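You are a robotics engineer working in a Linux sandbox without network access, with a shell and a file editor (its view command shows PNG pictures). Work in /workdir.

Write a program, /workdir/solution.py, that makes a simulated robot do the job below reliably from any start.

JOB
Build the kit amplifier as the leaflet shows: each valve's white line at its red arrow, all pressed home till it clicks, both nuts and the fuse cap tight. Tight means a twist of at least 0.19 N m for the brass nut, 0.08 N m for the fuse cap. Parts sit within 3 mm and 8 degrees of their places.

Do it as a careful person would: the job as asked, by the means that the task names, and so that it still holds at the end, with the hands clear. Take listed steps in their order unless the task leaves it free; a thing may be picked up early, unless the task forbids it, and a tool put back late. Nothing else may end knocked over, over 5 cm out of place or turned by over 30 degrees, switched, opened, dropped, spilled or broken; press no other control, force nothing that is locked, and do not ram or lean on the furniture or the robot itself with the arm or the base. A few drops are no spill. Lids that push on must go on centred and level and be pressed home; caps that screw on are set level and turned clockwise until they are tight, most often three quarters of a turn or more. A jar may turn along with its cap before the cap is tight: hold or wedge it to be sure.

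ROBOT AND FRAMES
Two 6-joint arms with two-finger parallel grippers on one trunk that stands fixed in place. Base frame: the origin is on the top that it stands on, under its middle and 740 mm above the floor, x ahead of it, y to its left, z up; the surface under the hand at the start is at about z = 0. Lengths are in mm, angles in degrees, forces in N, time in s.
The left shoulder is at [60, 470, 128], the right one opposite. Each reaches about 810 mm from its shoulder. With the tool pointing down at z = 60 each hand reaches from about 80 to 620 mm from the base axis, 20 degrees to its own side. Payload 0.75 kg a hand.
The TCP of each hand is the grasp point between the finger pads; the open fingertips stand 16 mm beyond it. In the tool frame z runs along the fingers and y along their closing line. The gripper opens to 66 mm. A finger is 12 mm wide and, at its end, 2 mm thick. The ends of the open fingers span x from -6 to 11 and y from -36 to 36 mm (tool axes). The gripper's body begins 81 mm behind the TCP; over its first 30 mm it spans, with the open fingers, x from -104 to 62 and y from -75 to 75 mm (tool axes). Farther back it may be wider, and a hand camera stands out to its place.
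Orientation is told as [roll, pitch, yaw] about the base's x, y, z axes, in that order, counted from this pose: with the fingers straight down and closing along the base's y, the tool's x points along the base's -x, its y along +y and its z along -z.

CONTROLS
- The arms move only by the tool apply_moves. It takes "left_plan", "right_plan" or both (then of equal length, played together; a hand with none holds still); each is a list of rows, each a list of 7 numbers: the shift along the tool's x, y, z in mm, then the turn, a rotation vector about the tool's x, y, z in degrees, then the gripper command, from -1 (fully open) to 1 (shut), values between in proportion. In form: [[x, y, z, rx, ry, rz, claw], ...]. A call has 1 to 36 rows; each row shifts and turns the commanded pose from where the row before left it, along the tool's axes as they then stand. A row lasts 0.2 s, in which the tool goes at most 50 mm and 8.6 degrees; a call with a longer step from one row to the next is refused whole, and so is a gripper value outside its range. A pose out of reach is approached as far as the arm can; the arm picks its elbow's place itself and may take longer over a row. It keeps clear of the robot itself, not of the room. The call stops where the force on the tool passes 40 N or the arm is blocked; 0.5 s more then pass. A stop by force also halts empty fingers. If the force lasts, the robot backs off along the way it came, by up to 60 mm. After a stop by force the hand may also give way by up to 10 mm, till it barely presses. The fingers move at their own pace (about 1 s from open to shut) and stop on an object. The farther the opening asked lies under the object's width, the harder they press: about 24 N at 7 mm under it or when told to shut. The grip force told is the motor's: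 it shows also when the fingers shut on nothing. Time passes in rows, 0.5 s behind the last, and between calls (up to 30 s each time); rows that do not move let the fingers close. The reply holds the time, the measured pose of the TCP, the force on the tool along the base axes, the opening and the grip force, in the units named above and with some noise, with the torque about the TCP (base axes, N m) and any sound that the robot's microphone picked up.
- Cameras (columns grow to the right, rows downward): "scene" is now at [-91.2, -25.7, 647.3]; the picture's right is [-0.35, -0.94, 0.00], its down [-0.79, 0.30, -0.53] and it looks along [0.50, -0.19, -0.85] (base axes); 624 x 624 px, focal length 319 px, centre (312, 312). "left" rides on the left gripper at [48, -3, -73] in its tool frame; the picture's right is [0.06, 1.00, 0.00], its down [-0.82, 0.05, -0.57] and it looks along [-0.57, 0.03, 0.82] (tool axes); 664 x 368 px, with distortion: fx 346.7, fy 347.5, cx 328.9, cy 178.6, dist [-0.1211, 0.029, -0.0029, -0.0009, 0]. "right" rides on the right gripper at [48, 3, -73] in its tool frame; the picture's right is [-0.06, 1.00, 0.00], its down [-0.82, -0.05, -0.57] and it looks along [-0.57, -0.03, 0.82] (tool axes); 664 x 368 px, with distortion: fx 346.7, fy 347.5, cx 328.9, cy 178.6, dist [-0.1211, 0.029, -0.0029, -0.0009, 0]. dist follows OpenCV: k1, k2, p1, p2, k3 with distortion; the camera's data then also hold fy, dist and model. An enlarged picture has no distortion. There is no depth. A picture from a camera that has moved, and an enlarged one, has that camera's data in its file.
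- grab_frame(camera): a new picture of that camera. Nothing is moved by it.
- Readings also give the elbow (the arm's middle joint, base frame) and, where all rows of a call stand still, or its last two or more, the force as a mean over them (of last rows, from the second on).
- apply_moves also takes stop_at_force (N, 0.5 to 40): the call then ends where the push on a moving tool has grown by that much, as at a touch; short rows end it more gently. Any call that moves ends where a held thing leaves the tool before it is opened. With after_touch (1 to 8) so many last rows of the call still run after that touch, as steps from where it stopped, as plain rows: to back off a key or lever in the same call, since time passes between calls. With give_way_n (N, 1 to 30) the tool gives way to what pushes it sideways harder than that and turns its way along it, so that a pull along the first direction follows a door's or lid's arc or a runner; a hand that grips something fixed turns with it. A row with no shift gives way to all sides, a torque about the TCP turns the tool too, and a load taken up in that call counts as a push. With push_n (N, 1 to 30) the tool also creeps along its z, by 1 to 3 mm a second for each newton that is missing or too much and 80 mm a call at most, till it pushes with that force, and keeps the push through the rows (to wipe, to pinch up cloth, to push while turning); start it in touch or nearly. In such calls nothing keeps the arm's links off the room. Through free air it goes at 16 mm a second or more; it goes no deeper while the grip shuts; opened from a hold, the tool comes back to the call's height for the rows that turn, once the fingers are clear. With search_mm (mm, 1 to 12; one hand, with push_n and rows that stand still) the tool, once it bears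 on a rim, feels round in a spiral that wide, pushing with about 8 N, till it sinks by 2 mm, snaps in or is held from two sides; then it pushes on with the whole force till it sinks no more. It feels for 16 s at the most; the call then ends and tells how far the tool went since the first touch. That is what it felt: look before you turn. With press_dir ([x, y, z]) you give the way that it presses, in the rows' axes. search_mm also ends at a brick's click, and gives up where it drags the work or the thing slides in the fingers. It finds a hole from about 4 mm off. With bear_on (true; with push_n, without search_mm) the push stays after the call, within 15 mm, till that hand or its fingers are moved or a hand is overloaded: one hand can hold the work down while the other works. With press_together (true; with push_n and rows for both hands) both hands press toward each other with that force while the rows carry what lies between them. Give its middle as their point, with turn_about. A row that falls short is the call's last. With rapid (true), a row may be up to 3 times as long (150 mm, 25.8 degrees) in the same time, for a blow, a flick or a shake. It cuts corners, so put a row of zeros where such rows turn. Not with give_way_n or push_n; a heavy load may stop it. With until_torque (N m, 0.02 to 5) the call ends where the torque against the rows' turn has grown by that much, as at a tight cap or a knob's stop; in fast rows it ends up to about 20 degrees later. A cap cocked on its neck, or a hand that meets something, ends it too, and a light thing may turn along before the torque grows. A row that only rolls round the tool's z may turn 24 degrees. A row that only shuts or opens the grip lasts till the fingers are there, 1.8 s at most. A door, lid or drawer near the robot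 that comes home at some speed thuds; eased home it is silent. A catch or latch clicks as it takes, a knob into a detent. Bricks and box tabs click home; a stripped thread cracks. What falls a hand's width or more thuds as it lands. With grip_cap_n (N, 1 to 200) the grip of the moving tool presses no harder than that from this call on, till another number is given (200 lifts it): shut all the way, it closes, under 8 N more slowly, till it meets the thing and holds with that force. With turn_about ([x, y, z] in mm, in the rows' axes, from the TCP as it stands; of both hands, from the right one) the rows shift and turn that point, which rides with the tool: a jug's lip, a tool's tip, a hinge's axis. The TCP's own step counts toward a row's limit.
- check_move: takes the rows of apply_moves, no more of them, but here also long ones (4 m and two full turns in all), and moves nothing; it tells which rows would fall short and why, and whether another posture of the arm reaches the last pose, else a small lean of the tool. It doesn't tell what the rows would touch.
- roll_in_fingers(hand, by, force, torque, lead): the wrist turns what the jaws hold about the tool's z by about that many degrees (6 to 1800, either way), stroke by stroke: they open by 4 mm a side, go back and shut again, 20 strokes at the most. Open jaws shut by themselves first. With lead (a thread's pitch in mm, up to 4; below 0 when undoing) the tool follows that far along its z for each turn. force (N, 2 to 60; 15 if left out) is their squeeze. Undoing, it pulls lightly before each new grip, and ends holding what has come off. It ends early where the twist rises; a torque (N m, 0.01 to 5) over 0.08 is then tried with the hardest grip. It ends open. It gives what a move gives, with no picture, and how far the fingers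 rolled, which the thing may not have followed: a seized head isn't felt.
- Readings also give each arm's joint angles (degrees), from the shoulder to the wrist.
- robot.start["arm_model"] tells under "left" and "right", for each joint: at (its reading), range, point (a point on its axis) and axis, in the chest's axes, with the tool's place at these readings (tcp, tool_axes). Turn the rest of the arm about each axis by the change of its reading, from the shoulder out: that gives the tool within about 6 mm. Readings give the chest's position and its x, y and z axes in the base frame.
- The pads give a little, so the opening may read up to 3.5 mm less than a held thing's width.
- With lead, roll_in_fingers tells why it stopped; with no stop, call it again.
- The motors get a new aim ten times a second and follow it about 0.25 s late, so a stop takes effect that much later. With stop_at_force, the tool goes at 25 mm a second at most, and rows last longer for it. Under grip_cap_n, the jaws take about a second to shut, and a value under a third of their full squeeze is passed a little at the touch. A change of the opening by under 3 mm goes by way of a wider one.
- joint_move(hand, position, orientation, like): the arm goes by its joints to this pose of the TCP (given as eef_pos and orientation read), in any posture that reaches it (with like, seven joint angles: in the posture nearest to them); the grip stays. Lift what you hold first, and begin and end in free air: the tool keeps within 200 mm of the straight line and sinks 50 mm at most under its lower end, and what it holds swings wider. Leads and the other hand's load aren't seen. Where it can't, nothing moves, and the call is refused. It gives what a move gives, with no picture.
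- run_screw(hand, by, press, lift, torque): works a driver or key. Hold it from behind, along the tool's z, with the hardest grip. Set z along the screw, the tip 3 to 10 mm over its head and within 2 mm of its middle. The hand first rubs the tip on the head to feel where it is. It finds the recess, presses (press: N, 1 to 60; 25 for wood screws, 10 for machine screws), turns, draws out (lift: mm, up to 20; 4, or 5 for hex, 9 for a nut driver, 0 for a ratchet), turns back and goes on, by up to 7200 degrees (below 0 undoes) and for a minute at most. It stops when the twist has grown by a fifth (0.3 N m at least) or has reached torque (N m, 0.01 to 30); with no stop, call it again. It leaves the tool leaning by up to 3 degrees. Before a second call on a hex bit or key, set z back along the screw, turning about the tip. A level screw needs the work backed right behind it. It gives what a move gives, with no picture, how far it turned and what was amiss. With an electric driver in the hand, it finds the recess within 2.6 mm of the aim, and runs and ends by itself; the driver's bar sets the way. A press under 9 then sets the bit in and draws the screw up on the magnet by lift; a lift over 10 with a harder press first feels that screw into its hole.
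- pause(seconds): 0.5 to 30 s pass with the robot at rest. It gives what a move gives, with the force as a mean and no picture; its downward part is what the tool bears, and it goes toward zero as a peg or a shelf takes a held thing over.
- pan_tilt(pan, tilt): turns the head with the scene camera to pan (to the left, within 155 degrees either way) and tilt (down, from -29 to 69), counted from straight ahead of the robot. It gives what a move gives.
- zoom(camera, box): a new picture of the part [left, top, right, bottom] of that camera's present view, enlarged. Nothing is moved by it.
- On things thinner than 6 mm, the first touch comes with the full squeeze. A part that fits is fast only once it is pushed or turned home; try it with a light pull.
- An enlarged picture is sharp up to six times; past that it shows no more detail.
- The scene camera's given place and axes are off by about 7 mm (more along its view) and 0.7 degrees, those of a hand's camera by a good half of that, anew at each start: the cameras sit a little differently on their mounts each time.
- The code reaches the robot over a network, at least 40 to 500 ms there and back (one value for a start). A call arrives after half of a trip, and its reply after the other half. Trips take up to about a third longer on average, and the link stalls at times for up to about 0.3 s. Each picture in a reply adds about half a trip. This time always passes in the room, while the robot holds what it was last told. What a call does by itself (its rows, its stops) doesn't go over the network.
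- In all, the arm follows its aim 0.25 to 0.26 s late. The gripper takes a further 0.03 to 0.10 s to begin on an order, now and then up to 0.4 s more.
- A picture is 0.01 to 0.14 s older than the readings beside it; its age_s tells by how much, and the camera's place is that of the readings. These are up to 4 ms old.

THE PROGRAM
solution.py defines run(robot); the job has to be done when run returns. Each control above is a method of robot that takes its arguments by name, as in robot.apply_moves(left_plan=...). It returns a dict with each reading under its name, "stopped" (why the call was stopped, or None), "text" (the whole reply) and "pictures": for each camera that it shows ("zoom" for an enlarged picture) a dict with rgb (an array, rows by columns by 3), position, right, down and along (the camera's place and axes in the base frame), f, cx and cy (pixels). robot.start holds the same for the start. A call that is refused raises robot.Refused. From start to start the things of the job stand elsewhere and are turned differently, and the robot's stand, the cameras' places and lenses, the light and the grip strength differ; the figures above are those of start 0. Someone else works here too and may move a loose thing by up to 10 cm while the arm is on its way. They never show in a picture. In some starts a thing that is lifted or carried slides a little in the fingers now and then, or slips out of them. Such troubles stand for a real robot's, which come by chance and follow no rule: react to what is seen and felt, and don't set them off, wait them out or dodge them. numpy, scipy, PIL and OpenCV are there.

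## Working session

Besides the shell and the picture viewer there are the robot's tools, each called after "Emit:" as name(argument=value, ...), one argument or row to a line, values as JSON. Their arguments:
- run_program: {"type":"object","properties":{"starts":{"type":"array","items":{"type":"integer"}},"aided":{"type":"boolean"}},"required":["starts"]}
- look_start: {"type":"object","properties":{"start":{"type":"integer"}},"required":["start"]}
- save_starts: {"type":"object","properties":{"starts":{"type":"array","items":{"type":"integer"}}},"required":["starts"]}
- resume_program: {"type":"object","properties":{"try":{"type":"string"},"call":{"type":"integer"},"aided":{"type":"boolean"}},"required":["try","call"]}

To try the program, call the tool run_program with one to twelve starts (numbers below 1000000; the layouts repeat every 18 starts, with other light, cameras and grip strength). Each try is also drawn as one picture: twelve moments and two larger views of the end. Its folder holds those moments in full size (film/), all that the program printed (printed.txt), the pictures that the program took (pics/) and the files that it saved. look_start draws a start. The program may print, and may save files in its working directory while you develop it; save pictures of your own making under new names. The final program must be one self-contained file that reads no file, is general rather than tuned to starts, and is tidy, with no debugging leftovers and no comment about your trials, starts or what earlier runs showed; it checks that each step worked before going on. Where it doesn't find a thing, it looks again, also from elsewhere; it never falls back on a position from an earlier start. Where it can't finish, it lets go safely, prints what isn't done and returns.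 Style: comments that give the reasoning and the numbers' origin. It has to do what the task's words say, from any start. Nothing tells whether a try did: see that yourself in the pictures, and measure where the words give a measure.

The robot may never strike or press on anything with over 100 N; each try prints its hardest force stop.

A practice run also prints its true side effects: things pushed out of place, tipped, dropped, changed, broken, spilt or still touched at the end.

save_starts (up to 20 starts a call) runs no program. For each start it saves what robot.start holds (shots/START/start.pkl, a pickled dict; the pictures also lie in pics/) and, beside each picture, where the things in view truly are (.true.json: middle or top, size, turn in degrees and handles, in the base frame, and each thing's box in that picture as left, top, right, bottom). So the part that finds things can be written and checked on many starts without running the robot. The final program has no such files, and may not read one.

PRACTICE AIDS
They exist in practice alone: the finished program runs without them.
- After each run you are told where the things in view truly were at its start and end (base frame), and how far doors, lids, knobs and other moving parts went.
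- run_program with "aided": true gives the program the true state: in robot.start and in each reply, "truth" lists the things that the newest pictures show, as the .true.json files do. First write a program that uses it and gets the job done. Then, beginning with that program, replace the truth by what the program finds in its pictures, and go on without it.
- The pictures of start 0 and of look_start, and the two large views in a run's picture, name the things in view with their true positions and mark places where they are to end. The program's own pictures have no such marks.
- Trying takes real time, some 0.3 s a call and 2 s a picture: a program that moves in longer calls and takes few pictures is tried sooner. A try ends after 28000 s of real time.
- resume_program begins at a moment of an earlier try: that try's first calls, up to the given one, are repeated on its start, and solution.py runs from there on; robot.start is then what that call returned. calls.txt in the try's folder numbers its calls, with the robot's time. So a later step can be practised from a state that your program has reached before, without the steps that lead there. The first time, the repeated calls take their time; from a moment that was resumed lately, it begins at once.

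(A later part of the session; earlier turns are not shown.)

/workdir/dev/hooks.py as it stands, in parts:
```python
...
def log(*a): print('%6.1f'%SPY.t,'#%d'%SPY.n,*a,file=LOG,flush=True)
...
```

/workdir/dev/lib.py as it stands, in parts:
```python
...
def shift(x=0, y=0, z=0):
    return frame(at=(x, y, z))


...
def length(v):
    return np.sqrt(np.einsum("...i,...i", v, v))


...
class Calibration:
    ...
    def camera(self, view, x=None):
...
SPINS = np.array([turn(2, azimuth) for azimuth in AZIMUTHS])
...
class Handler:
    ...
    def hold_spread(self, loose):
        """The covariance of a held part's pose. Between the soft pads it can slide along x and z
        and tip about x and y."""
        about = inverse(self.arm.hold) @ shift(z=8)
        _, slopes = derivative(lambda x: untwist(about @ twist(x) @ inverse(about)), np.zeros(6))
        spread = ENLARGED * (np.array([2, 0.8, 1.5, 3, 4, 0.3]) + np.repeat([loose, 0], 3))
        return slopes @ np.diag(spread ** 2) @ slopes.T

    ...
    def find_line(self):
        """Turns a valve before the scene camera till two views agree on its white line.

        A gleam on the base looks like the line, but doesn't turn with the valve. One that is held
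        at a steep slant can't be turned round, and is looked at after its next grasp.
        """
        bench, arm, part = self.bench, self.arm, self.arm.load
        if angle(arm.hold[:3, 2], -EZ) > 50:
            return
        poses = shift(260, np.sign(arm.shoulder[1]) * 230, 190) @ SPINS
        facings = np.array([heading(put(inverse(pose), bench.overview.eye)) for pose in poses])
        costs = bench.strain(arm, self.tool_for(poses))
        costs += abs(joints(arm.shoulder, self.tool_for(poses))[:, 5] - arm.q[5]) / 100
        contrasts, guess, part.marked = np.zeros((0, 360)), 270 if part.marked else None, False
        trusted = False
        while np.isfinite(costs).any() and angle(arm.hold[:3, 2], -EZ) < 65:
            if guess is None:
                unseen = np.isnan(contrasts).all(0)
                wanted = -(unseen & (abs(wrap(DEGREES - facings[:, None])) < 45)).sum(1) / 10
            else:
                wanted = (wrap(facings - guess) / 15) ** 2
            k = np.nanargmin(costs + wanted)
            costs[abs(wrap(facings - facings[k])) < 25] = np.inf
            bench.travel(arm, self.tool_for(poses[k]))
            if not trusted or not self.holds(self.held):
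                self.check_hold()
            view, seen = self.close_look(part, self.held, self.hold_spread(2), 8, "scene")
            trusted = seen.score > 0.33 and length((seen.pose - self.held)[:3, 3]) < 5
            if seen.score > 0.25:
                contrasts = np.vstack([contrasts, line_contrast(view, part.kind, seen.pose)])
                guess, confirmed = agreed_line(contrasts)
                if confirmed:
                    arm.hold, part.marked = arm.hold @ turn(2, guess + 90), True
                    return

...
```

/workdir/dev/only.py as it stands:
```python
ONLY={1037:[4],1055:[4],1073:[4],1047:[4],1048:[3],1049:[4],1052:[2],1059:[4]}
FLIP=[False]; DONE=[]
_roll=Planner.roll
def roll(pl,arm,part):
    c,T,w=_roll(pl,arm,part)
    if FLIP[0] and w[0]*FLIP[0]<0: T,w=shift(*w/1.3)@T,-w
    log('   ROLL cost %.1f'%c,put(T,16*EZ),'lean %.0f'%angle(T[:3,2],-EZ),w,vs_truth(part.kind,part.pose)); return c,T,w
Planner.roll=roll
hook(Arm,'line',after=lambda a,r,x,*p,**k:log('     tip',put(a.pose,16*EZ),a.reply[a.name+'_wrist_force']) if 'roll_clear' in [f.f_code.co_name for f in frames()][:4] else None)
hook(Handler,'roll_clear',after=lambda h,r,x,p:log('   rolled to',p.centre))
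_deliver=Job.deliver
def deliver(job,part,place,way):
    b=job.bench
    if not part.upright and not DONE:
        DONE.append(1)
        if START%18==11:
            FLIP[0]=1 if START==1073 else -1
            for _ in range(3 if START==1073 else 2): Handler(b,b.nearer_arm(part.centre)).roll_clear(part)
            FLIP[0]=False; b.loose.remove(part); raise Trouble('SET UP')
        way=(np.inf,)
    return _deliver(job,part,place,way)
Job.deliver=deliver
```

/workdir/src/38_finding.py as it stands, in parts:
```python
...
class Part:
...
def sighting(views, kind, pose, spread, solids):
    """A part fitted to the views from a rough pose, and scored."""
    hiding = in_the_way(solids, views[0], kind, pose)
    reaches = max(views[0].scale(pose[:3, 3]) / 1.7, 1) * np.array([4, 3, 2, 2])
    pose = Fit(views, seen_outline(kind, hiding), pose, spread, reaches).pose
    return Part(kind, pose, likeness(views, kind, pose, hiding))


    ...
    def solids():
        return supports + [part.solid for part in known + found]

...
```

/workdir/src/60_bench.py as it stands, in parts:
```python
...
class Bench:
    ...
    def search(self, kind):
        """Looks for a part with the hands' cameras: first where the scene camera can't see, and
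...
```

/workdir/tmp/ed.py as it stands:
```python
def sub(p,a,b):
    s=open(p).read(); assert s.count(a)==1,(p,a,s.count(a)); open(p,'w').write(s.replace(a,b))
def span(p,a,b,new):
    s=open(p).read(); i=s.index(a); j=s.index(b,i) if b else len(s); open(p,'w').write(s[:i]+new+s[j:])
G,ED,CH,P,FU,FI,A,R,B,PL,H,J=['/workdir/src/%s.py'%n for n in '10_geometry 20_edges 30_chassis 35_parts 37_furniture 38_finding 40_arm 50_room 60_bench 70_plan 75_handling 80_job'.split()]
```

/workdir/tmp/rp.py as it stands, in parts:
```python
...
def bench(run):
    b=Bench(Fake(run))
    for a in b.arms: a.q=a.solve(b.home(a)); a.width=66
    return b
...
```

View /workdir/tmp/v.png

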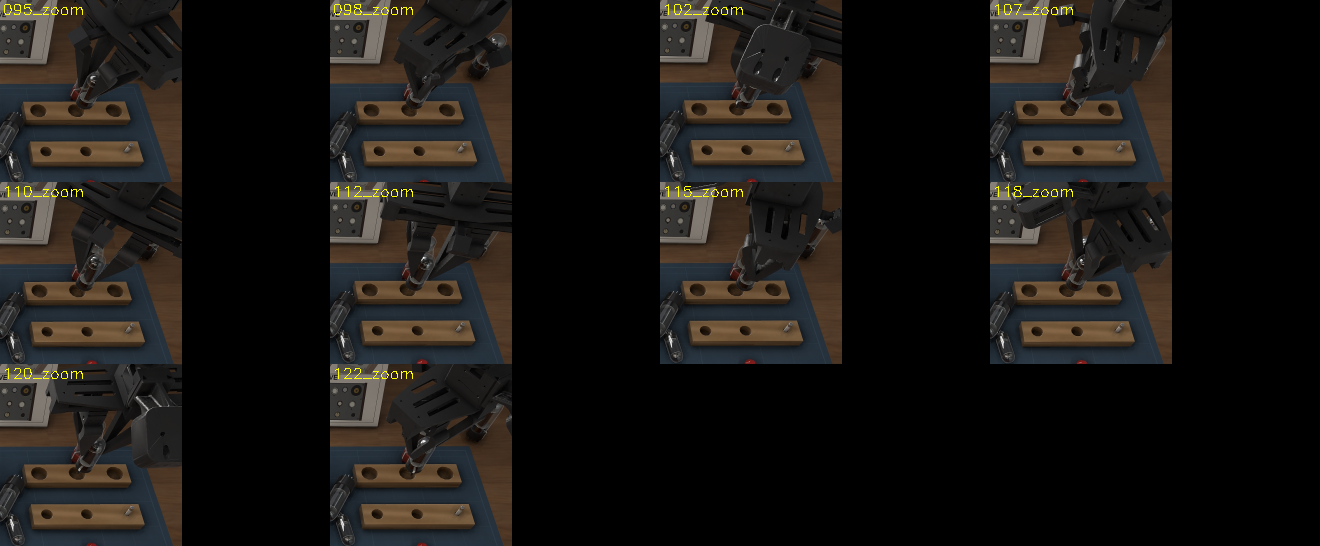

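```bash
cd /workdir; python3 - <<'E'
import cv2,numpy as np,json
cells=[]
for n in [95, 98, 102, 107, 110, 112, 115, 118, 120, 122]:
    im=cv2.imread('/workdir/runs/038_start1049/pics/%03d_zoom.png'%n)
    h,w=im.shape[:2]
    c=im[int(h*.36):int(h*.68),int(w*.30):int(w*.62)]
    c=cv2.resize(c,(300,300),interpolation=cv2.INTER_CUBIC); c=np.clip(c.astype(float)*1.8,0,255).astype(np.uint8)
    cv2.putText(c,str(n),(2,14),0,.5,(0,255,255),1); cells.append(c)
print(im.shape)
cv2.imwrite('/workdir/tmp/v.png',np.vstack([np.hstack(cells[:5]),np.hstack(cells[5:])]))
E
grep -n "def recognised" -A32 src/38_finding.py; grep -n "def sighting" -A22 src/38_finding.py; grep -n "def ridges" -A16 src/38_finding.py; grep -n "    def look(" -A32 src/60_bench.py
```

```text
(624, 624, 3)
202:def recognised(view, kind, pose, spread, solids, reach):
203-    """A part that should be within reach mm of a pose, fitted from there and from the best match.
204-    A rack's hole can match better than the part does: so if the fit is poor, a wide reach is
205-    searched once more, a ninth at a time."""
206-    def matched(x, y, reach):
207-        middle = put(shift(x, y) @ pose, kind.middle)
208-        offset = edges.best(moved(shift(x, y) @ pose, outline), reach * scale)[1]
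209-        return shift(*view.on_level(view.project(middle) + offset, middle[2]) - middle + (x, y, 0)) @ pose
210-
211-    def best(guesses):
212-        return max((sighting([view], kind, guess, spread, solids) for guess in guesses),
213-                   key=lambda part: part.score)
214-
215-    scale = view.scale(put(pose, kind.middle))
216-    outline = seen_outline(kind, in_the_way(solids, view, kind, pose))(view, pose)
217-    if not len(outline):
218-        return best([pose])
219-    edges = EdgeMap(view, 0.8 * scale)
220-    part = best([pose, matched(0, 0, reach)])
221-    if part.score < 0.45 and reach > 10:
222-        asides = np.array([-2, 0, 2]) * reach / 3
223-        part = max(part, best(matched(x, y, reach / 3) for x in asides for y in asides),
224-                   key=lambda part: part.score)
225-    return part
226-
227-
228-def regripped(view, kind, pose, pads, slides, spread, solids):
229-    """Fits of a held part that has slid down, or tipped about the pads' x or y, each with what it
230-    has to score more than an unmoved fit to be believed."""
231-    scale, tall, hold = view.scale(put(pose, kind.middle)), kind.height > 40, inverse(pads) @ pose
232-    edges, guesses = EdgeMap(view, 0.8 * scale), []
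233-    for slide, swing, roll in itertools.product(slides, range(-12, 13, 3 if tall else 12),
234-                                                (-4, 0, 4) if tall else (0,)):
194:def sighting(views, kind, pose, spread, solids):
195-    """A part fitted to the views from a rough pose, and scored."""
196-    hiding = in_the_way(solids, views[0], kind, pose)
197-    reaches = max(views[0].scale(pose[:3, 3]) / 1.7, 1) * np.array([4, 3, 2, 2])
198-    pose = Fit(views, seen_outline(kind, hiding), pose, spread, reaches).pose
199-    return Part(kind, pose, likeness(views, kind, pose, hiding))
200-
201-
202-def recognised(view, kind, pose, spread, solids, reach):
203-    """A part that should be within reach mm of a pose, fitted from there and from the best match.
204-    A rack's hole can match better than the part does: so if the fit is poor, a wide reach is
205-    searched once more, a ninth at a time."""
206-    def matched(x, y, reach):
207-        middle = put(shift(x, y) @ pose, kind.middle)
208-        offset = edges.best(moved(shift(x, y) @ pose, outline), reach * scale)[1]
209-        return shift(*view.on_level(view.project(middle) + offset, middle[2]) - middle + (x, y, 0)) @ pose
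210-
211-    def best(guesses):
212-        return max((sighting([view], kind, guess, spread, solids) for guess in guesses),
213-                   key=lambda part: part.score)
214-
215-    scale = view.scale(put(pose, kind.middle))
216-    outline = seen_outline(kind, in_the_way(solids, view, kind, pose))(view, pose)
360:def ridges(view, rings, width):
361-    """For each degree round some rings, how much lighter it is than both its sides."""
362-    tone = np.median(view.sample(view.project(rings)).min(-1), 0)
363-    tone = np.mean([np.roll(tone, k) for k in range(-int(width / 4), int(width / 4) + 1)], 0)
364-    sides = np.roll(tone, int(width)), np.roll(tone, -int(width))
365-    return tone - np.maximum(*sides), tone - np.minimum(*sides)
366-
367-
368-def peak(values, near, span):
369-    """The middle of the hump of some values by degree that lies within a span of a degree."""
370-    around = near + np.arange(-span, span + 1)
371-    values = np.nan_to_num(values[around % 360])
372-    weights = np.maximum(values - 0.4 * values.max(), 0) + 1e-9
373-    return weights @ around / weights.sum()
374-
375-
376-def line_contrast(view, kind, pose):
77:    def look(self, camera, points=None, margin=12):
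78-        """A picture with the hands masked; enlarged about some points, if those are given."""
79-        if points is None:
80-            view = self.view(self.robot.grab_frame(camera=camera)["pictures"][camera], camera)
81-        else:
82-            whole = self.overview
83-            if camera != "scene":
84-                whole = View(self.robot.start["pictures"][camera], camera)
85-                whole.joints = self.calibration.arms[camera].q
86-            whole.pose = self.calibration.camera(whole)
87-            pixels, scale = whole.project(points), whole.scale(points.mean(0))
88-            half = np.maximum(np.ptp(pixels, axis=0) / 2 + margin * scale, 32 * scale)
89-            half = whole.size * np.clip((half / whole.size).max(), 1 / 12, 1 / 2)
90-            middle = np.clip((pixels.min(0) + pixels.max(0)) / 2, half, whole.size - half)
91-            view = self.view(self.zoom(camera, *middle - half, *middle + half), camera)
92-        return view
93-
94-    def glance(self, arm):
95-        """A hand's picture to seek parts in. The fingers' edges may lie 10 pixels off their mask."""
96-        view = self.look(arm.name)
97-        view.covered = cv2.dilate(view.covered, np.ones((25, 25)))
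98-        return view
99-
100-    def zoom(self, camera, *box):
101-        return self.robot.zoom(camera=camera, box=[*map(float, box)])["pictures"]["zoom"]
102-
103-    def view(self, picture, camera):
104-        view = View(picture, camera)
105-        for arm in self.arms:
106-            if camera == arm.name:
107-                view.joints = arm.joints_at(view.stated @ inverse(arm.mount))
108-            if camera in ("scene", arm.name):
109-                for piece in hand_pieces(arm.width)[:None if camera == "scene" else 4]:
```

View /workdir/tmp/v.png

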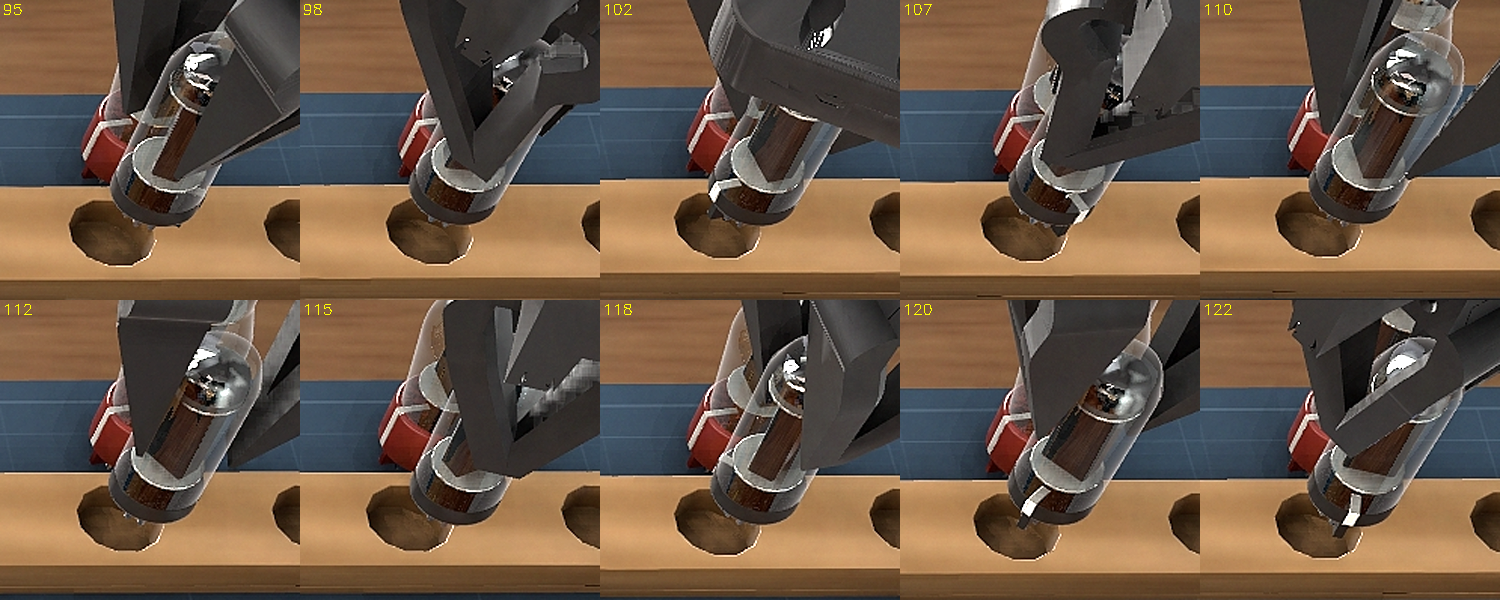

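```bash
cd /workdir; python3 - <<'E'
import glob,re,numpy as np,collections
R=[]
for p in glob.glob('runs/0[23]*_start*/log.txt'):
    for l in open(p):
        if 'look find_line' in l:
            m=re.search(r'find_line ([\d.]+) moved\(tool\) \[([^\]]*)\].*true-mine \[([^\]]*)\]',l)
            if m: R.append((p.split('/')[1],float(m[1]),np.linalg.norm(np.array(m[2].split(),float)),np.linalg.norm(np.array(m[3].split(),float))))
print(len(R))
for name,S in (('others',[r for r in R if r[0]!='038_start1049']),('1049',[r for r in R if r[0]=='038_start1049'])):
  print(name)
  for lo,hi in ((0,2),(2,3),(3,4),(4,5),(5,7),(7,10),(10,99)):
    s=[r for r in S if lo<=r[2]<hi and r[1]>0.25]
    print(' moved',lo,hi,len(s),'right(<4mm)',sum(r[3]<4 for r in s), collections.Counter(r[0] for r in s).most_common(3) if lo>=5 else '')
E
grep -h "line False" runs/03[0-5]_start*/log.txt | wc -l; grep -h "line True" runs/03[0-5]_start*/log.txt | wc -l; grep -n "def cluttered" -B1 -A4 src/60_bench.py; grep -n "self.chance\|self.whim" src/*.py | head; cat build.py; sed -n '66,82p' runs/038_start1049/calls.txt | cut -c1-150; ls dev; grep -n "resum\|RESUME\|pickle" dev/hooks.py | head -20
```

```text
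1495
others
 moved 0 2 864 right(<4mm) 855 
 moved 2 3 206 right(<4mm) 189 
 moved 3 4 75 right(<4mm) 58 
 moved 4 5 9 right(<4mm) 3 
 moved 5 7 13 right(<4mm) 3 [('024_start123', 4), ('038_start1047', 2), ('026_start144', 2)]
 moved 7 10 13 right(<4mm) 0 [('022_start59', 4), ('022_start52', 3), ('026_start147', 3)]
 moved 10 99 5 right(<4mm) 1 [('022_start59', 3), ('035_start1031', 1), ('031_start185', 1)]
1049
 moved 0 2 135 right(<4mm) 135 
 moved 2 3 0 right(<4mm) 0 
 moved 3 4 0 right(<4mm) 0 
 moved 4 5 0 right(<4mm) 0 
 moved 5 7 1 right(<4mm) 0 [('038_start1049', 1)]
 moved 7 10 13 right(<4mm) 0 [('038_start1049', 13)]
 moved 10 99 68 right(<4mm) 0 [('038_start1049', 68)]
27
146
249-
250:    def cluttered(self, points):
251-        """How much unexplained detail the scene camera saw at some points, from 0 to 1."""
252-        return self.mosaic.sample(self.mosaic.project(points), self.clutter)[..., 0]
253-
254-    def in_sight(self, view, points):
src/60_bench.py:41:        self.whim, self.chance = 0.0, np.random.default_rng(0)
src/60_bench.py:130:            for x in [np.zeros(6), *self.chance.multivariate_normal(np.zeros(6), 1.5 * expected, 150)]:
import sys,glob
src=''.join(open(f).read() for f in sorted(glob.glob('/workdir/src/*.py')))
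extra=''.join('\n\n'+open(f).read() for f in sys.argv[1:])
open('/workdir/solution.py','w').write(src+extra)
open('/workdir/dev/lib.py','w').write(src)
compile(src+extra,'solution.py','exec')
66 114.4 s apply_moves
67 116.4 s apply_moves
68 117.3 s apply_moves
69 119.1 s apply_moves
70 123.3 s apply_moves
71 123.4 s zoom
72 123.5 s check_move
73 124.7 s apply_moves
74 126.9 s apply_moves
75 128.0 s apply_moves
76 130.0 s apply_moves
77 133.3 s apply_moves
78 133.4 s zoom
79 133.7 s zoom
80 137.9 s apply_moves
81 138.0 s zoom
82 138.2 s zoom
ba0.py
ba1.py
ba2.py
cam0.py
cj.py
data.py
e1.py
e2.py
e3.py
e4.py
e5.py
e6.py
e7.py
e8.py
e_base.py
hooks.py
jm.py
jm2.py
kin0.py
kin1.py
lg.py
lib.py
only.py
only_drop.py
only_drop2.py
only_flip.py
pv.py
reg1.py
reg2.py
show.sh
sl.sh
t1.py
v.py
x0.py
1:import pickle, time, traceback, sys, os, inspect
100:    pickle.dump(st,open('state%d.pkl'%SPY.n,'wb'))
120:    pickle.dump(SPY.log,open('calls.pkl','wb')); pickle.dump(SPY.pics,open('pics.pkl','wb')); import resource; print('real %.0f cpu %.0f sim %.0f calls %d began %s rss %d'%(time.time()-T,time.process_time()-C,SPY.t,SPY.n,time.strftime('%H:%M',time.gmtime(T)),resource.getrusage(resource.RUSAGE_SELF).ru_maxrss//1024))
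```

```bash
cd /workdir/tmp; cp -r ../src src_c18a; python3 - <<'E'
from ed import *
sub(H,'''        poses = shift(260, np.sign(arm.shoulder[1]) * 230, 190) @ SPINS
''','''        # Each further showing is at another place, so that other things lie behind the valve.
        poses = shift(260 + 25 * (part.showings % 3), np.sign(arm.shoulder[1]) * 230, 190) @ SPINS
        part.showings += 1
''')
sub(H,'''            trusted = seen.score > 0.33 and length((seen.pose - self.held)[:3, 3]) < 5
            if seen.score > 0.25:
''','''            astray = length((seen.pose - self.held)[:3, 3]) > 5
            trusted = seen.score > 0.33 and not astray
            if astray:
                # The cameras agree within 5 mm, but a rack's hole behind can pass for the base.
                seen = sighting([view], part.kind, self.held, self.hold_spread(2), bench.solids(part))
            if seen.score > 0.25:
''')
E
sed -n '136,156p' ../src/38_finding.py
```

```text
class Part:
    """A part, where it is, and whether its line or pointer is known to follow that pose."""

    def __init__(self, kind, pose, score=0.0):
        self.kind, self.pose, self.score = kind, pose, score
        self.first_seen = self.centre
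        self.marked = self.strained = self.clicked = False
        self.place = self.seat = None
        # The degrees by which it has been screwed down, and the twists felt on the way.
        self.turned, self.twists = 0.0, [0.0, 0.0]
        # How often it has been laid flat to get at it, and taken out again to sit straighter.
        self.laid_out = self.reseats = 0

    @property
    def centre(self):
        return put(self.pose, self.kind.middle)

    @property
    def solid(self):
```

```bash
cd /workdir/tmp; python3 - <<'E'
from ed import *
sub(FI,'''        # How often it has been laid flat to get at it, and taken out again to sit straighter.
        self.laid_out = self.reseats = 0
''','''        # How often it has been laid flat to get at it, taken out again to sit straighter, and
        # shown to the scene camera.
        self.laid_out = self.reseats = self.showings = 0
''')
E
cd ..; python3 build.py dev/hooks.py dev/only.py && python3 -c "import solution"
```

```text
(no output)
```

Emit:
run_program(
  starts=[1049],
  aided=true,
)

```text
start 1049: the program ran to its end; ended at 1338 s after 749 calls; force stops 0; side effects: none; picture: runs/039_start1049/film.png
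truly, at the start (base frame, mm): amplifier chassis middle [267.0, -23.0, 54.0], turned -16.0 degrees; output transformer middle [376.0, 413.0, 22.0], turned 87.0 degrees; output transformer middle [498.0, 314.0, 22.0], turned -55.0 degrees; fuse middle [310.0, -371.0, 20.0], turned -90.0 degrees; brass nut middle [105.0, 147.0, 7.0], turned 110.0 degrees; brass nut middle [24.0, 256.0, 7.0], turned -72.0 degrees; plug-in capacitor middle [370.0, 202.0, 29.0], turned 106.0 degrees; plug-in capacitor middle [504.0, 180.0, 29.0], turned 114.0 degrees; rectifier valve middle [434.0, -320.0, 51.0], turned -172.0 degrees; small valve middle [283.0, -183.0, 10.0], turned 99.0 degrees; small valve middle [358.0, -329.0, 19.0], turned 50.0 degrees; valve shield middle [208.0, -496.0, 24.0], turned -101.0 degrees; valve shield middle [48.0, -275.0, 24.0], turned -87.0 degrees; power valve middle [344.0, -177.0, 15.0], turned -121.0 degrees; power valve middle [490.0, -450.0, 48.0], turned -53.0 degrees; fuse cap middle [194.0, -290.0, 15.0], turned -13.0 degrees
truly, at the end (base frame, mm): amplifier chassis middle [267.0, -23.0, 54.0], turned -16.0 degrees; output transformer middle [376.0, 413.0, 22.0], turned 87.0 degrees; output transformer middle [498.0, 314.0, 22.0], turned -55.0 degrees; fuse middle [310.0, -371.0, 20.0], turned -90.0 degrees; brass nut middle [105.0, 147.0, 7.0], turned 110.0 degrees; brass nut middle [24.0, 256.0, 7.0], turned -72.0 degrees; plug-in capacitor middle [370.0, 202.0, 29.0], turned 106.0 degrees; plug-in capacitor middle [504.0, 180.0, 29.0], turned 114.0 degrees; rectifier valve middle [434.0, -320.0, 51.0], turned -172.0 degrees; small valve middle [298.0, -40.0, 80.0], turned -14.0 degrees; small valve middle [231.0, -21.0, 80.0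], turned -18.0 degrees; valve shield middle [208.0, -496.0, 24.0], turned -101.0 degrees; valve shield middle [48.0, -275.0, 24.0], turned -87.0 degrees; power valve middle [344.0, -177.0, 15.0], turned -121.0 degrees; power valve middle [490.0, -450.0, 48.0], turned -53.0 degrees; fuse cap middle [194.0, -290.0, 15.0], turned -13.0 degrees
small valve: no way is found to take it to its place
small valve: no way is found to take it to its place
real 2574 cpu 75 sim 1338 calls 749 began 19:12 rss 439
```

```bash
cd /workdir; python3 build.py; grep -E "find_line|contrast|line |TROUBLE|PICK|MOUNT|END|mounted" runs/039_start1049/log.txt | cut -c1-170 | head -70
```

```text
  93.1 #53 PICK small valve right at [ 351.5 -340.8   18.8] lean 60 tilt 60 open 39.0 score 0.64
 101.8 #61    line False
 117.7 #68 PICK small valve right at [  46.  -185.9   28.5] lean 0 tilt 0 open 39.0 score 0.64
 134.1 #80    look find_line 0.32 moved(tool) [-0.1 -0.9 -0.2] turn 0.1 w 19.7 true-mine [ 1.8  0.8 -0.7] yaw 45 tilt 0 z [190.0, 247.0]
 134.1 #80      contrast max -1 at 214 -> (None, False)
 138.7 #83    look find_line 0.29 moved(tool) [ 1.8 14.9 -0.1] turn 0.1 w 19.7 true-mine [11.7 -9.3 -0.6] yaw 46 tilt 0 z [190.0, 247.0]
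 141.3 #86    look find_line 0.32 moved(tool) [-8.1 -1.6 -0.1] turn 0.1 w 19.7 true-mine [-3.9 -5.8 -0.6] yaw 45 tilt 0 z [190.0, 247.0]
 141.3 #86      contrast max -1 at 19 -> (None, False)
 145.8 #89    look find_line 0.40 moved(tool) [-11.2  -8.2   0. ] turn 0.2 w 19.7 true-mine [11.4 -7.4  0.2] yaw 45 tilt 1 z [190.0, 247.0]
 145.8 #89      contrast max 2 at 337 -> (None, False)
 152.1 #92    look find_line 0.33 moved(tool) [ 9.  10.9  0.4] turn 0.2 w 19.7 true-mine [11.7 -9.1 -0.6] yaw 45 tilt 1 z [190.0, 247.0]
 159.1 #95    look find_line 0.00 moved(tool) [0. 0. 0.] turn 0.0 w 19.7 true-mine [ 0.5  0.  -0.7] yaw 46 tilt 1 z [191.0, 249.0]
 169.8 #99    look find_line 0.34 moved(tool) [  3.3 -13.    0.3] turn 0.2 w 19.7 true-mine [11.5 -7.2  0.3] yaw 46 tilt 1 z [192.0, 249.0]
 174.0 #102    look find_line 0.60 moved(tool) [ 0.1 -0.3 -0.1] turn 0.4 w 19.7 true-mine [ 1.6  0.6 -0.3] yaw 45 tilt 1 z [192.0, 250.0]
 174.0 #102      contrast max 5 at 196 -> (None, False)
 179.0 #104    look find_line 0.35 moved(tool) [-1.8  0.6 -0.3] turn 0.1 w 19.7 true-mine [ 1.7 -0.2 -0.8] yaw 46 tilt 2 z [191.0, 249.0]
 179.0 #104      contrast max 10 at 349 -> (None, False)
 181.7 #106    look find_line 0.36 moved(tool) [-15.5  -4.6   0. ] turn 0.2 w 19.7 true-mine [ 10.9 -10.8   0.1] yaw 45 tilt 1 z [193.0, 251.0]
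 181.7 #106    line False
 193.0 #112 PICK small valve right at [  14.6 -124.4   28.5] lean 0 tilt 0 open 39.0 score 0.64
 206.0 #123    look find_line 0.36 moved(tool) [-0.5 -0.1  0.3] turn 0.2 w 19.5 true-mine [0.7 0.9 0.5] yaw 45 tilt 0 z [191.0, 248.0]
 206.0 #123      contrast max 1 at 341 -> (None, False)
 210.6 #125    look find_line 0.04 moved(tool) [ 0.1 -0.1 -0.1] turn 0.0 w 19.5 true-mine [ 0.4  0.1 -0.5] yaw 45 tilt 1 z [188.0, 245.0]
 212.9 #128    look find_line 0.35 moved(tool) [ 0.1 -0.1 -0. ] turn 0.0 w 19.5 true-mine [1.7 0.6 0.1] yaw 45 tilt 1 z [188.0, 245.0]
 212.9 #128      contrast max 0 at 182 -> (None, False)
 220.2 #130    look find_line 0.00 moved(tool) [0. 0. 0.] turn 0.0 w 19.5 true-mine [-0.3  0.6 -0. ] yaw 45 tilt 0 z [189.0, 246.0]
 230.8 #134    look find_line 0.18 moved(tool) [-0.7 -0.8  0. ] turn 0.1 w 19.5 true-mine [ 1.7  0.3 -0.3] yaw 45 tilt 0 z [189.0, 247.0]
 236.9 #137    look find_line 0.17 moved(tool) [-0.4 13.5  0.1] turn 0.1 w 19.5 true-mine [12.9 -5.8 -0.4] yaw 45 tilt 1 z [189.0, 246.0]
 241.9 #140    look find_line 0.37 moved(tool) [-0.6 -0.   0.4] turn 0.1 w 19.5 true-mine [0.2 0.4 0.2] yaw 45 tilt 1 z [190.0, 248.0]
 241.9 #140      contrast max 1 at 342 -> (None, False)
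 251.0 #143    look find_line 0.33 moved(tool) [ 0.2 -0.3  0.4] turn 0.1 w 19.5 true-mine [ 0.2  0.1 -0.2] yaw 45 tilt 1 z [190.0, 248.0]
 251.0 #143      contrast max 3 at 195 -> (None, False)
 257.0 #145    look find_line 0.34 moved(tool) [-0.4  0.1  0.3] turn 0.0 w 19.5 true-mine [ 1.   0.9 -0.5] yaw 45 tilt 2 z [188.0, 246.0]
 257.0 #145      contrast max -1 at 72 -> (None, False)
 261.5 #147    look find_line 0.55 moved(tool) [ 0.7 -0.4 -0.2] turn 0.3 w 19.5 true-mine [ 1.3  0.  -0.7] yaw 45 tilt 2 z [189.0, 247.0]
 261.5 #147      contrast max -0 at 191 -> (None, False)
 261.5 #147    line False
 277.5 #154 PICK small valve right at [  45.8 -185.1   28.5] lean 0 tilt 0 open 39.0 score 0.64
 290.9 #165    look find_line 0.43 moved(tool) [-1.4  0.1  0. ] turn 0.1 w 19.5 true-mine [ 1.1  0.4 -0.6] yaw 45 tilt 0 z [187.0, 245.0]
 290.9 #165      contrast max 2 at 20 -> (None, False)
 295.5 #167    look find_line 0.22 moved(tool) [ 5.1  6.3 -0.1] turn 0.2 w 19.5 true-mine [ 9.4 -1.9 -0.6] yaw 46 tilt 1 z [190.0, 248.0]
 297.8 #170    look find_line 0.42 moved(tool) [ 0.2 -0.1  0.1] turn 0.1 w 19.5 true-mine [ 1.3  1.1 -0.5] yaw 46 tilt 1 z [190.0, 248.0]
 297.8 #170      contrast max 3 at 204 -> (None, False)
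 304.7 #172    look find_line 0.21 moved(tool) [-8.7 -4.4 -0.2] turn 0.1 w 19.5 true-mine [ 9.5 -0.8 -0.6] yaw 45 tilt 1 z [190.0, 248.0]
 315.1 #176    look find_line 0.26 moved(tool) [-0.2 -1.  -0.1] turn 0.0 w 19.5 true-mine [ 1.1 -0.3 -0.5] yaw 46 tilt 1 z [192.0, 250.0]
 315.1 #176      contrast max 0 at 235 -> (None, False)
 321.3 #179    look find_line 0.14 moved(tool) [-0.2  1.3 -0.2] turn 0.1 w 19.5 true-mine [ 2.   0.1 -0.8] yaw 45 tilt 2 z [191.0, 249.0]
 325.8 #182    look find_line 0.52 moved(tool) [-0.5  0.1  0.3] turn 0.1 w 19.5 true-mine [0.3 1.3 0.5] yaw 45 tilt 2 z [192.0, 250.0]
 325.8 #182      contrast max 2 at 340 -> (None, False)
 329.6 #184    look find_line 0.35 moved(tool) [-0.1  0.3  0.4] turn 0.1 w 19.5 true-mine [0.2 1.7 0.7] yaw 45 tilt 2 z [190.0, 249.0]
 329.6 #184      contrast max -0 at 59 -> (None, False)
 334.3 #186    look find_line 0.57 moved(tool) [ 0.3 -0.2  0.2] turn 0.3 w 19.5 true-mine [ 1.8  0.9 -0. ] yaw 45 tilt 2 z [191.0, 249.0]
 334.3 #186      contrast max 0 at 210 -> (None, False)
 337.0 #188    look find_line 0.40 moved(tool) [ 0.5 -0.9 -0.1] turn 0.1 w 19.5 true-mine [ 1.4 -0.1 -0.7] yaw 45 tilt 2 z [192.0, 250.0]
 337.0 #188      contrast max -0 at 236 -> (None, False)
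 337.0 #188    line False
 355.2 #195 PICK small valve right at [  15.8 -124.4   28.5] lean 0 tilt 0 open 39.0 score 0.64
 367.2 #205    look find_line 0.42 moved(tool) [-0.7 -0.2  0.1] turn 0.1 w 19.5 true-mine [0.2 0.1 0.3] yaw 45 tilt 0 z [192.0, 249.0]
 367.2 #205      contrast max 0 at 56 -> (None, False)
 371.5 #207    look find_line 0.25 moved(tool) [0.1 0.1 0.1] turn 0.0 w 19.5 true-mine [0.8 0.3 0.7] yaw 45 tilt 1 z [188.0, 245.0]
 373.8 #210    look find_line 0.57 moved(tool) [-0.2 -0.2 -0.2] turn 0.2 w 19.5 true-mine [1.5 0.7 0.1] yaw 44 tilt 1 z [188.0, 246.0]
 373.8 #210      contrast max 2 at 199 -> (None, False)
 381.6 #212    look find_line 0.13 moved(tool) [6.1 0.1 0. ] turn 0.1 w 19.5 true-mine [-5.6 -3.1 -0.6] yaw 46 tilt 0 z [190.0, 247.0]
 387.5 #215    look find_line 0.15 moved(tool) [-8.  -2.4 -0.3] turn 0.1 w 19.5 true-mine [-6.8 -2.5 -0.5] yaw 45 tilt 1 z [190.0, 247.0]
 393.3 #218    look find_line 0.24 moved(tool) [-0.1 -0.1  0.1] turn 0.0 w 19.5 true-mine [0.3 0.5 0.3] yaw 45 tilt 1 z [190.0, 248.0]
 403.2 #222    look find_line 0.43 moved(tool) [-0.3  0.1  0.1] turn 0.0 w 19.5 true-mine [0.8 0.7 0.1] yaw 45 tilt 1 z [190.0, 248.0]
 403.2 #222      contrast max -1 at 353 -> (None, False)
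 407.7 #224    look find_line 0.26 moved(tool) [ 0.1 -0.  -0.1] turn 0.1 w 19.5 true-mine [ 0.6  0.5 -0. ] yaw 45 tilt 1 z [188.0, 246.0]
 407.7 #224      contrast max 6 at 19 -> (None, False)
 413.2 #227    look find_line 0.38 moved(tool) [-0.1 -0.1  0. ] turn 0.0 w 19.5 true-mine [ 1.2 -0.   0.3] yaw 45 tilt 1 z [189.0, 246.0]
```

```bash
cd /workdir; cp tmp/clean_c17b.py solution.py
cat $(ls tmp/src_c17b/*.py | sort) | cmp - solution.py && echo "same as the c17b source"
ls -l --time-style=full-iso tmp/clean_c17b.py; ls -ld --time-style=full-iso runs/036_start200 runs/037_start215; ls runs/037_start215
mkdir -p /tmp/alone && cp solution.py /tmp/alone/ && (cd /tmp/alone && python3 -c "import solution; print('imports alone, run callable:', callable(solution.run))")
echo "leftovers:"; grep -nE "truth|pickle|open\(|SPY|ONLY|hook\(|imwrite|\.save\(" solution.py; wc -l solution.py
for d in runs/036_start* runs/037_start*; do echo "== $d"; sort $d/printed.txt | uniq -c | cut -c1-130; done
```

```text
same as the c17b source
-rw-r--r-- 1 agent agent 146511 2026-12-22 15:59:35.400222227 +0000 tmp/clean_c17b.py
drwxr-xr-x 4 agent agent 4096 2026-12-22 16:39:06.662967777 +0000 runs/036_start200
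drwxr-xr-x 4 agent agent 4096 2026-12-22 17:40:07.215101567 +0000 runs/037_start215
calls.txt
film
film.png
pics
printed.txt
solution.py
imports alone, run callable: True
leftovers:
2909 solution.py
== runs/036_start200
      1 rectifier valve: the rectifier valve is not where it was seen
== runs/036_start201
      1 valve shield: the valve shield is not where it was seen
== runs/036_start202
== runs/036_start203
== runs/036_start204
== runs/036_start205
      1 brass nut: the brass nut is not where it was seen
== runs/036_start206
      1 capacitor: the capacitor stands askew
== runs/036_start207
      1 capacitor: out of reach
      2 capacitor: the capacitor stands askew
      1 transformer: the transformer is not where it was seen
== runs/037_start208
      1 brass nut: the brass nut is not where it was seen
      1 valve shield: no way is found to take it to its place
== runs/037_start209
      1 Not done: fuse
      1 Not done: fuse cap
      1 Not done: lamp lens
      1 Not done: pointer knob
      1 Not done: power valve
      1 Not done: small valve
      1 Not done: valve shield
      1 capacitor: the capacitor stands askew
      1 rectifier valve: stopped in row 8 (right hand): the held thing left the tool; the commanded pose is now the measured one
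      1 rectifier valve: the rectifier valve is not where it was seen
      1 small valve: no way is found to take it to its place
     11 small valve: the small valve is not where it was seen
== runs/037_start210
      1 capacitor: the capacitor stands askew
      1 rectifier valve: the fingers do not hold the rectifier valve
== runs/037_start211
      1 capacitor: the capacitor stands askew
      2 fuse: the fuse is not where it was seen
      1 rectifier valve: the fingers do not hold the rectifier valve
== runs/037_start212
      3 capacitor: the capacitor stands askew
      1 lamp lens: no way is found to take it to its place
== runs/037_start213
      1 capacitor: stopped in row 8 (left hand): the held thing left the tool; the commanded pose is now the measured one
      1 capacitor: the capacitor is not where it was seen
      1 capacitor: the capacitor stands askew
      1 pointer knob: the pointer knob is not where it was seen
== runs/037_start214
== runs/037_start215
      1 capacitor: the capacitor stands askew
```

```bash
cd /workdir; cmp solution.py runs/036_start200/solution.py && cmp solution.py runs/037_start215/solution.py && echo "identical to the program of both unaided batches"
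```

```text
identical to the program of both unaided batches
```

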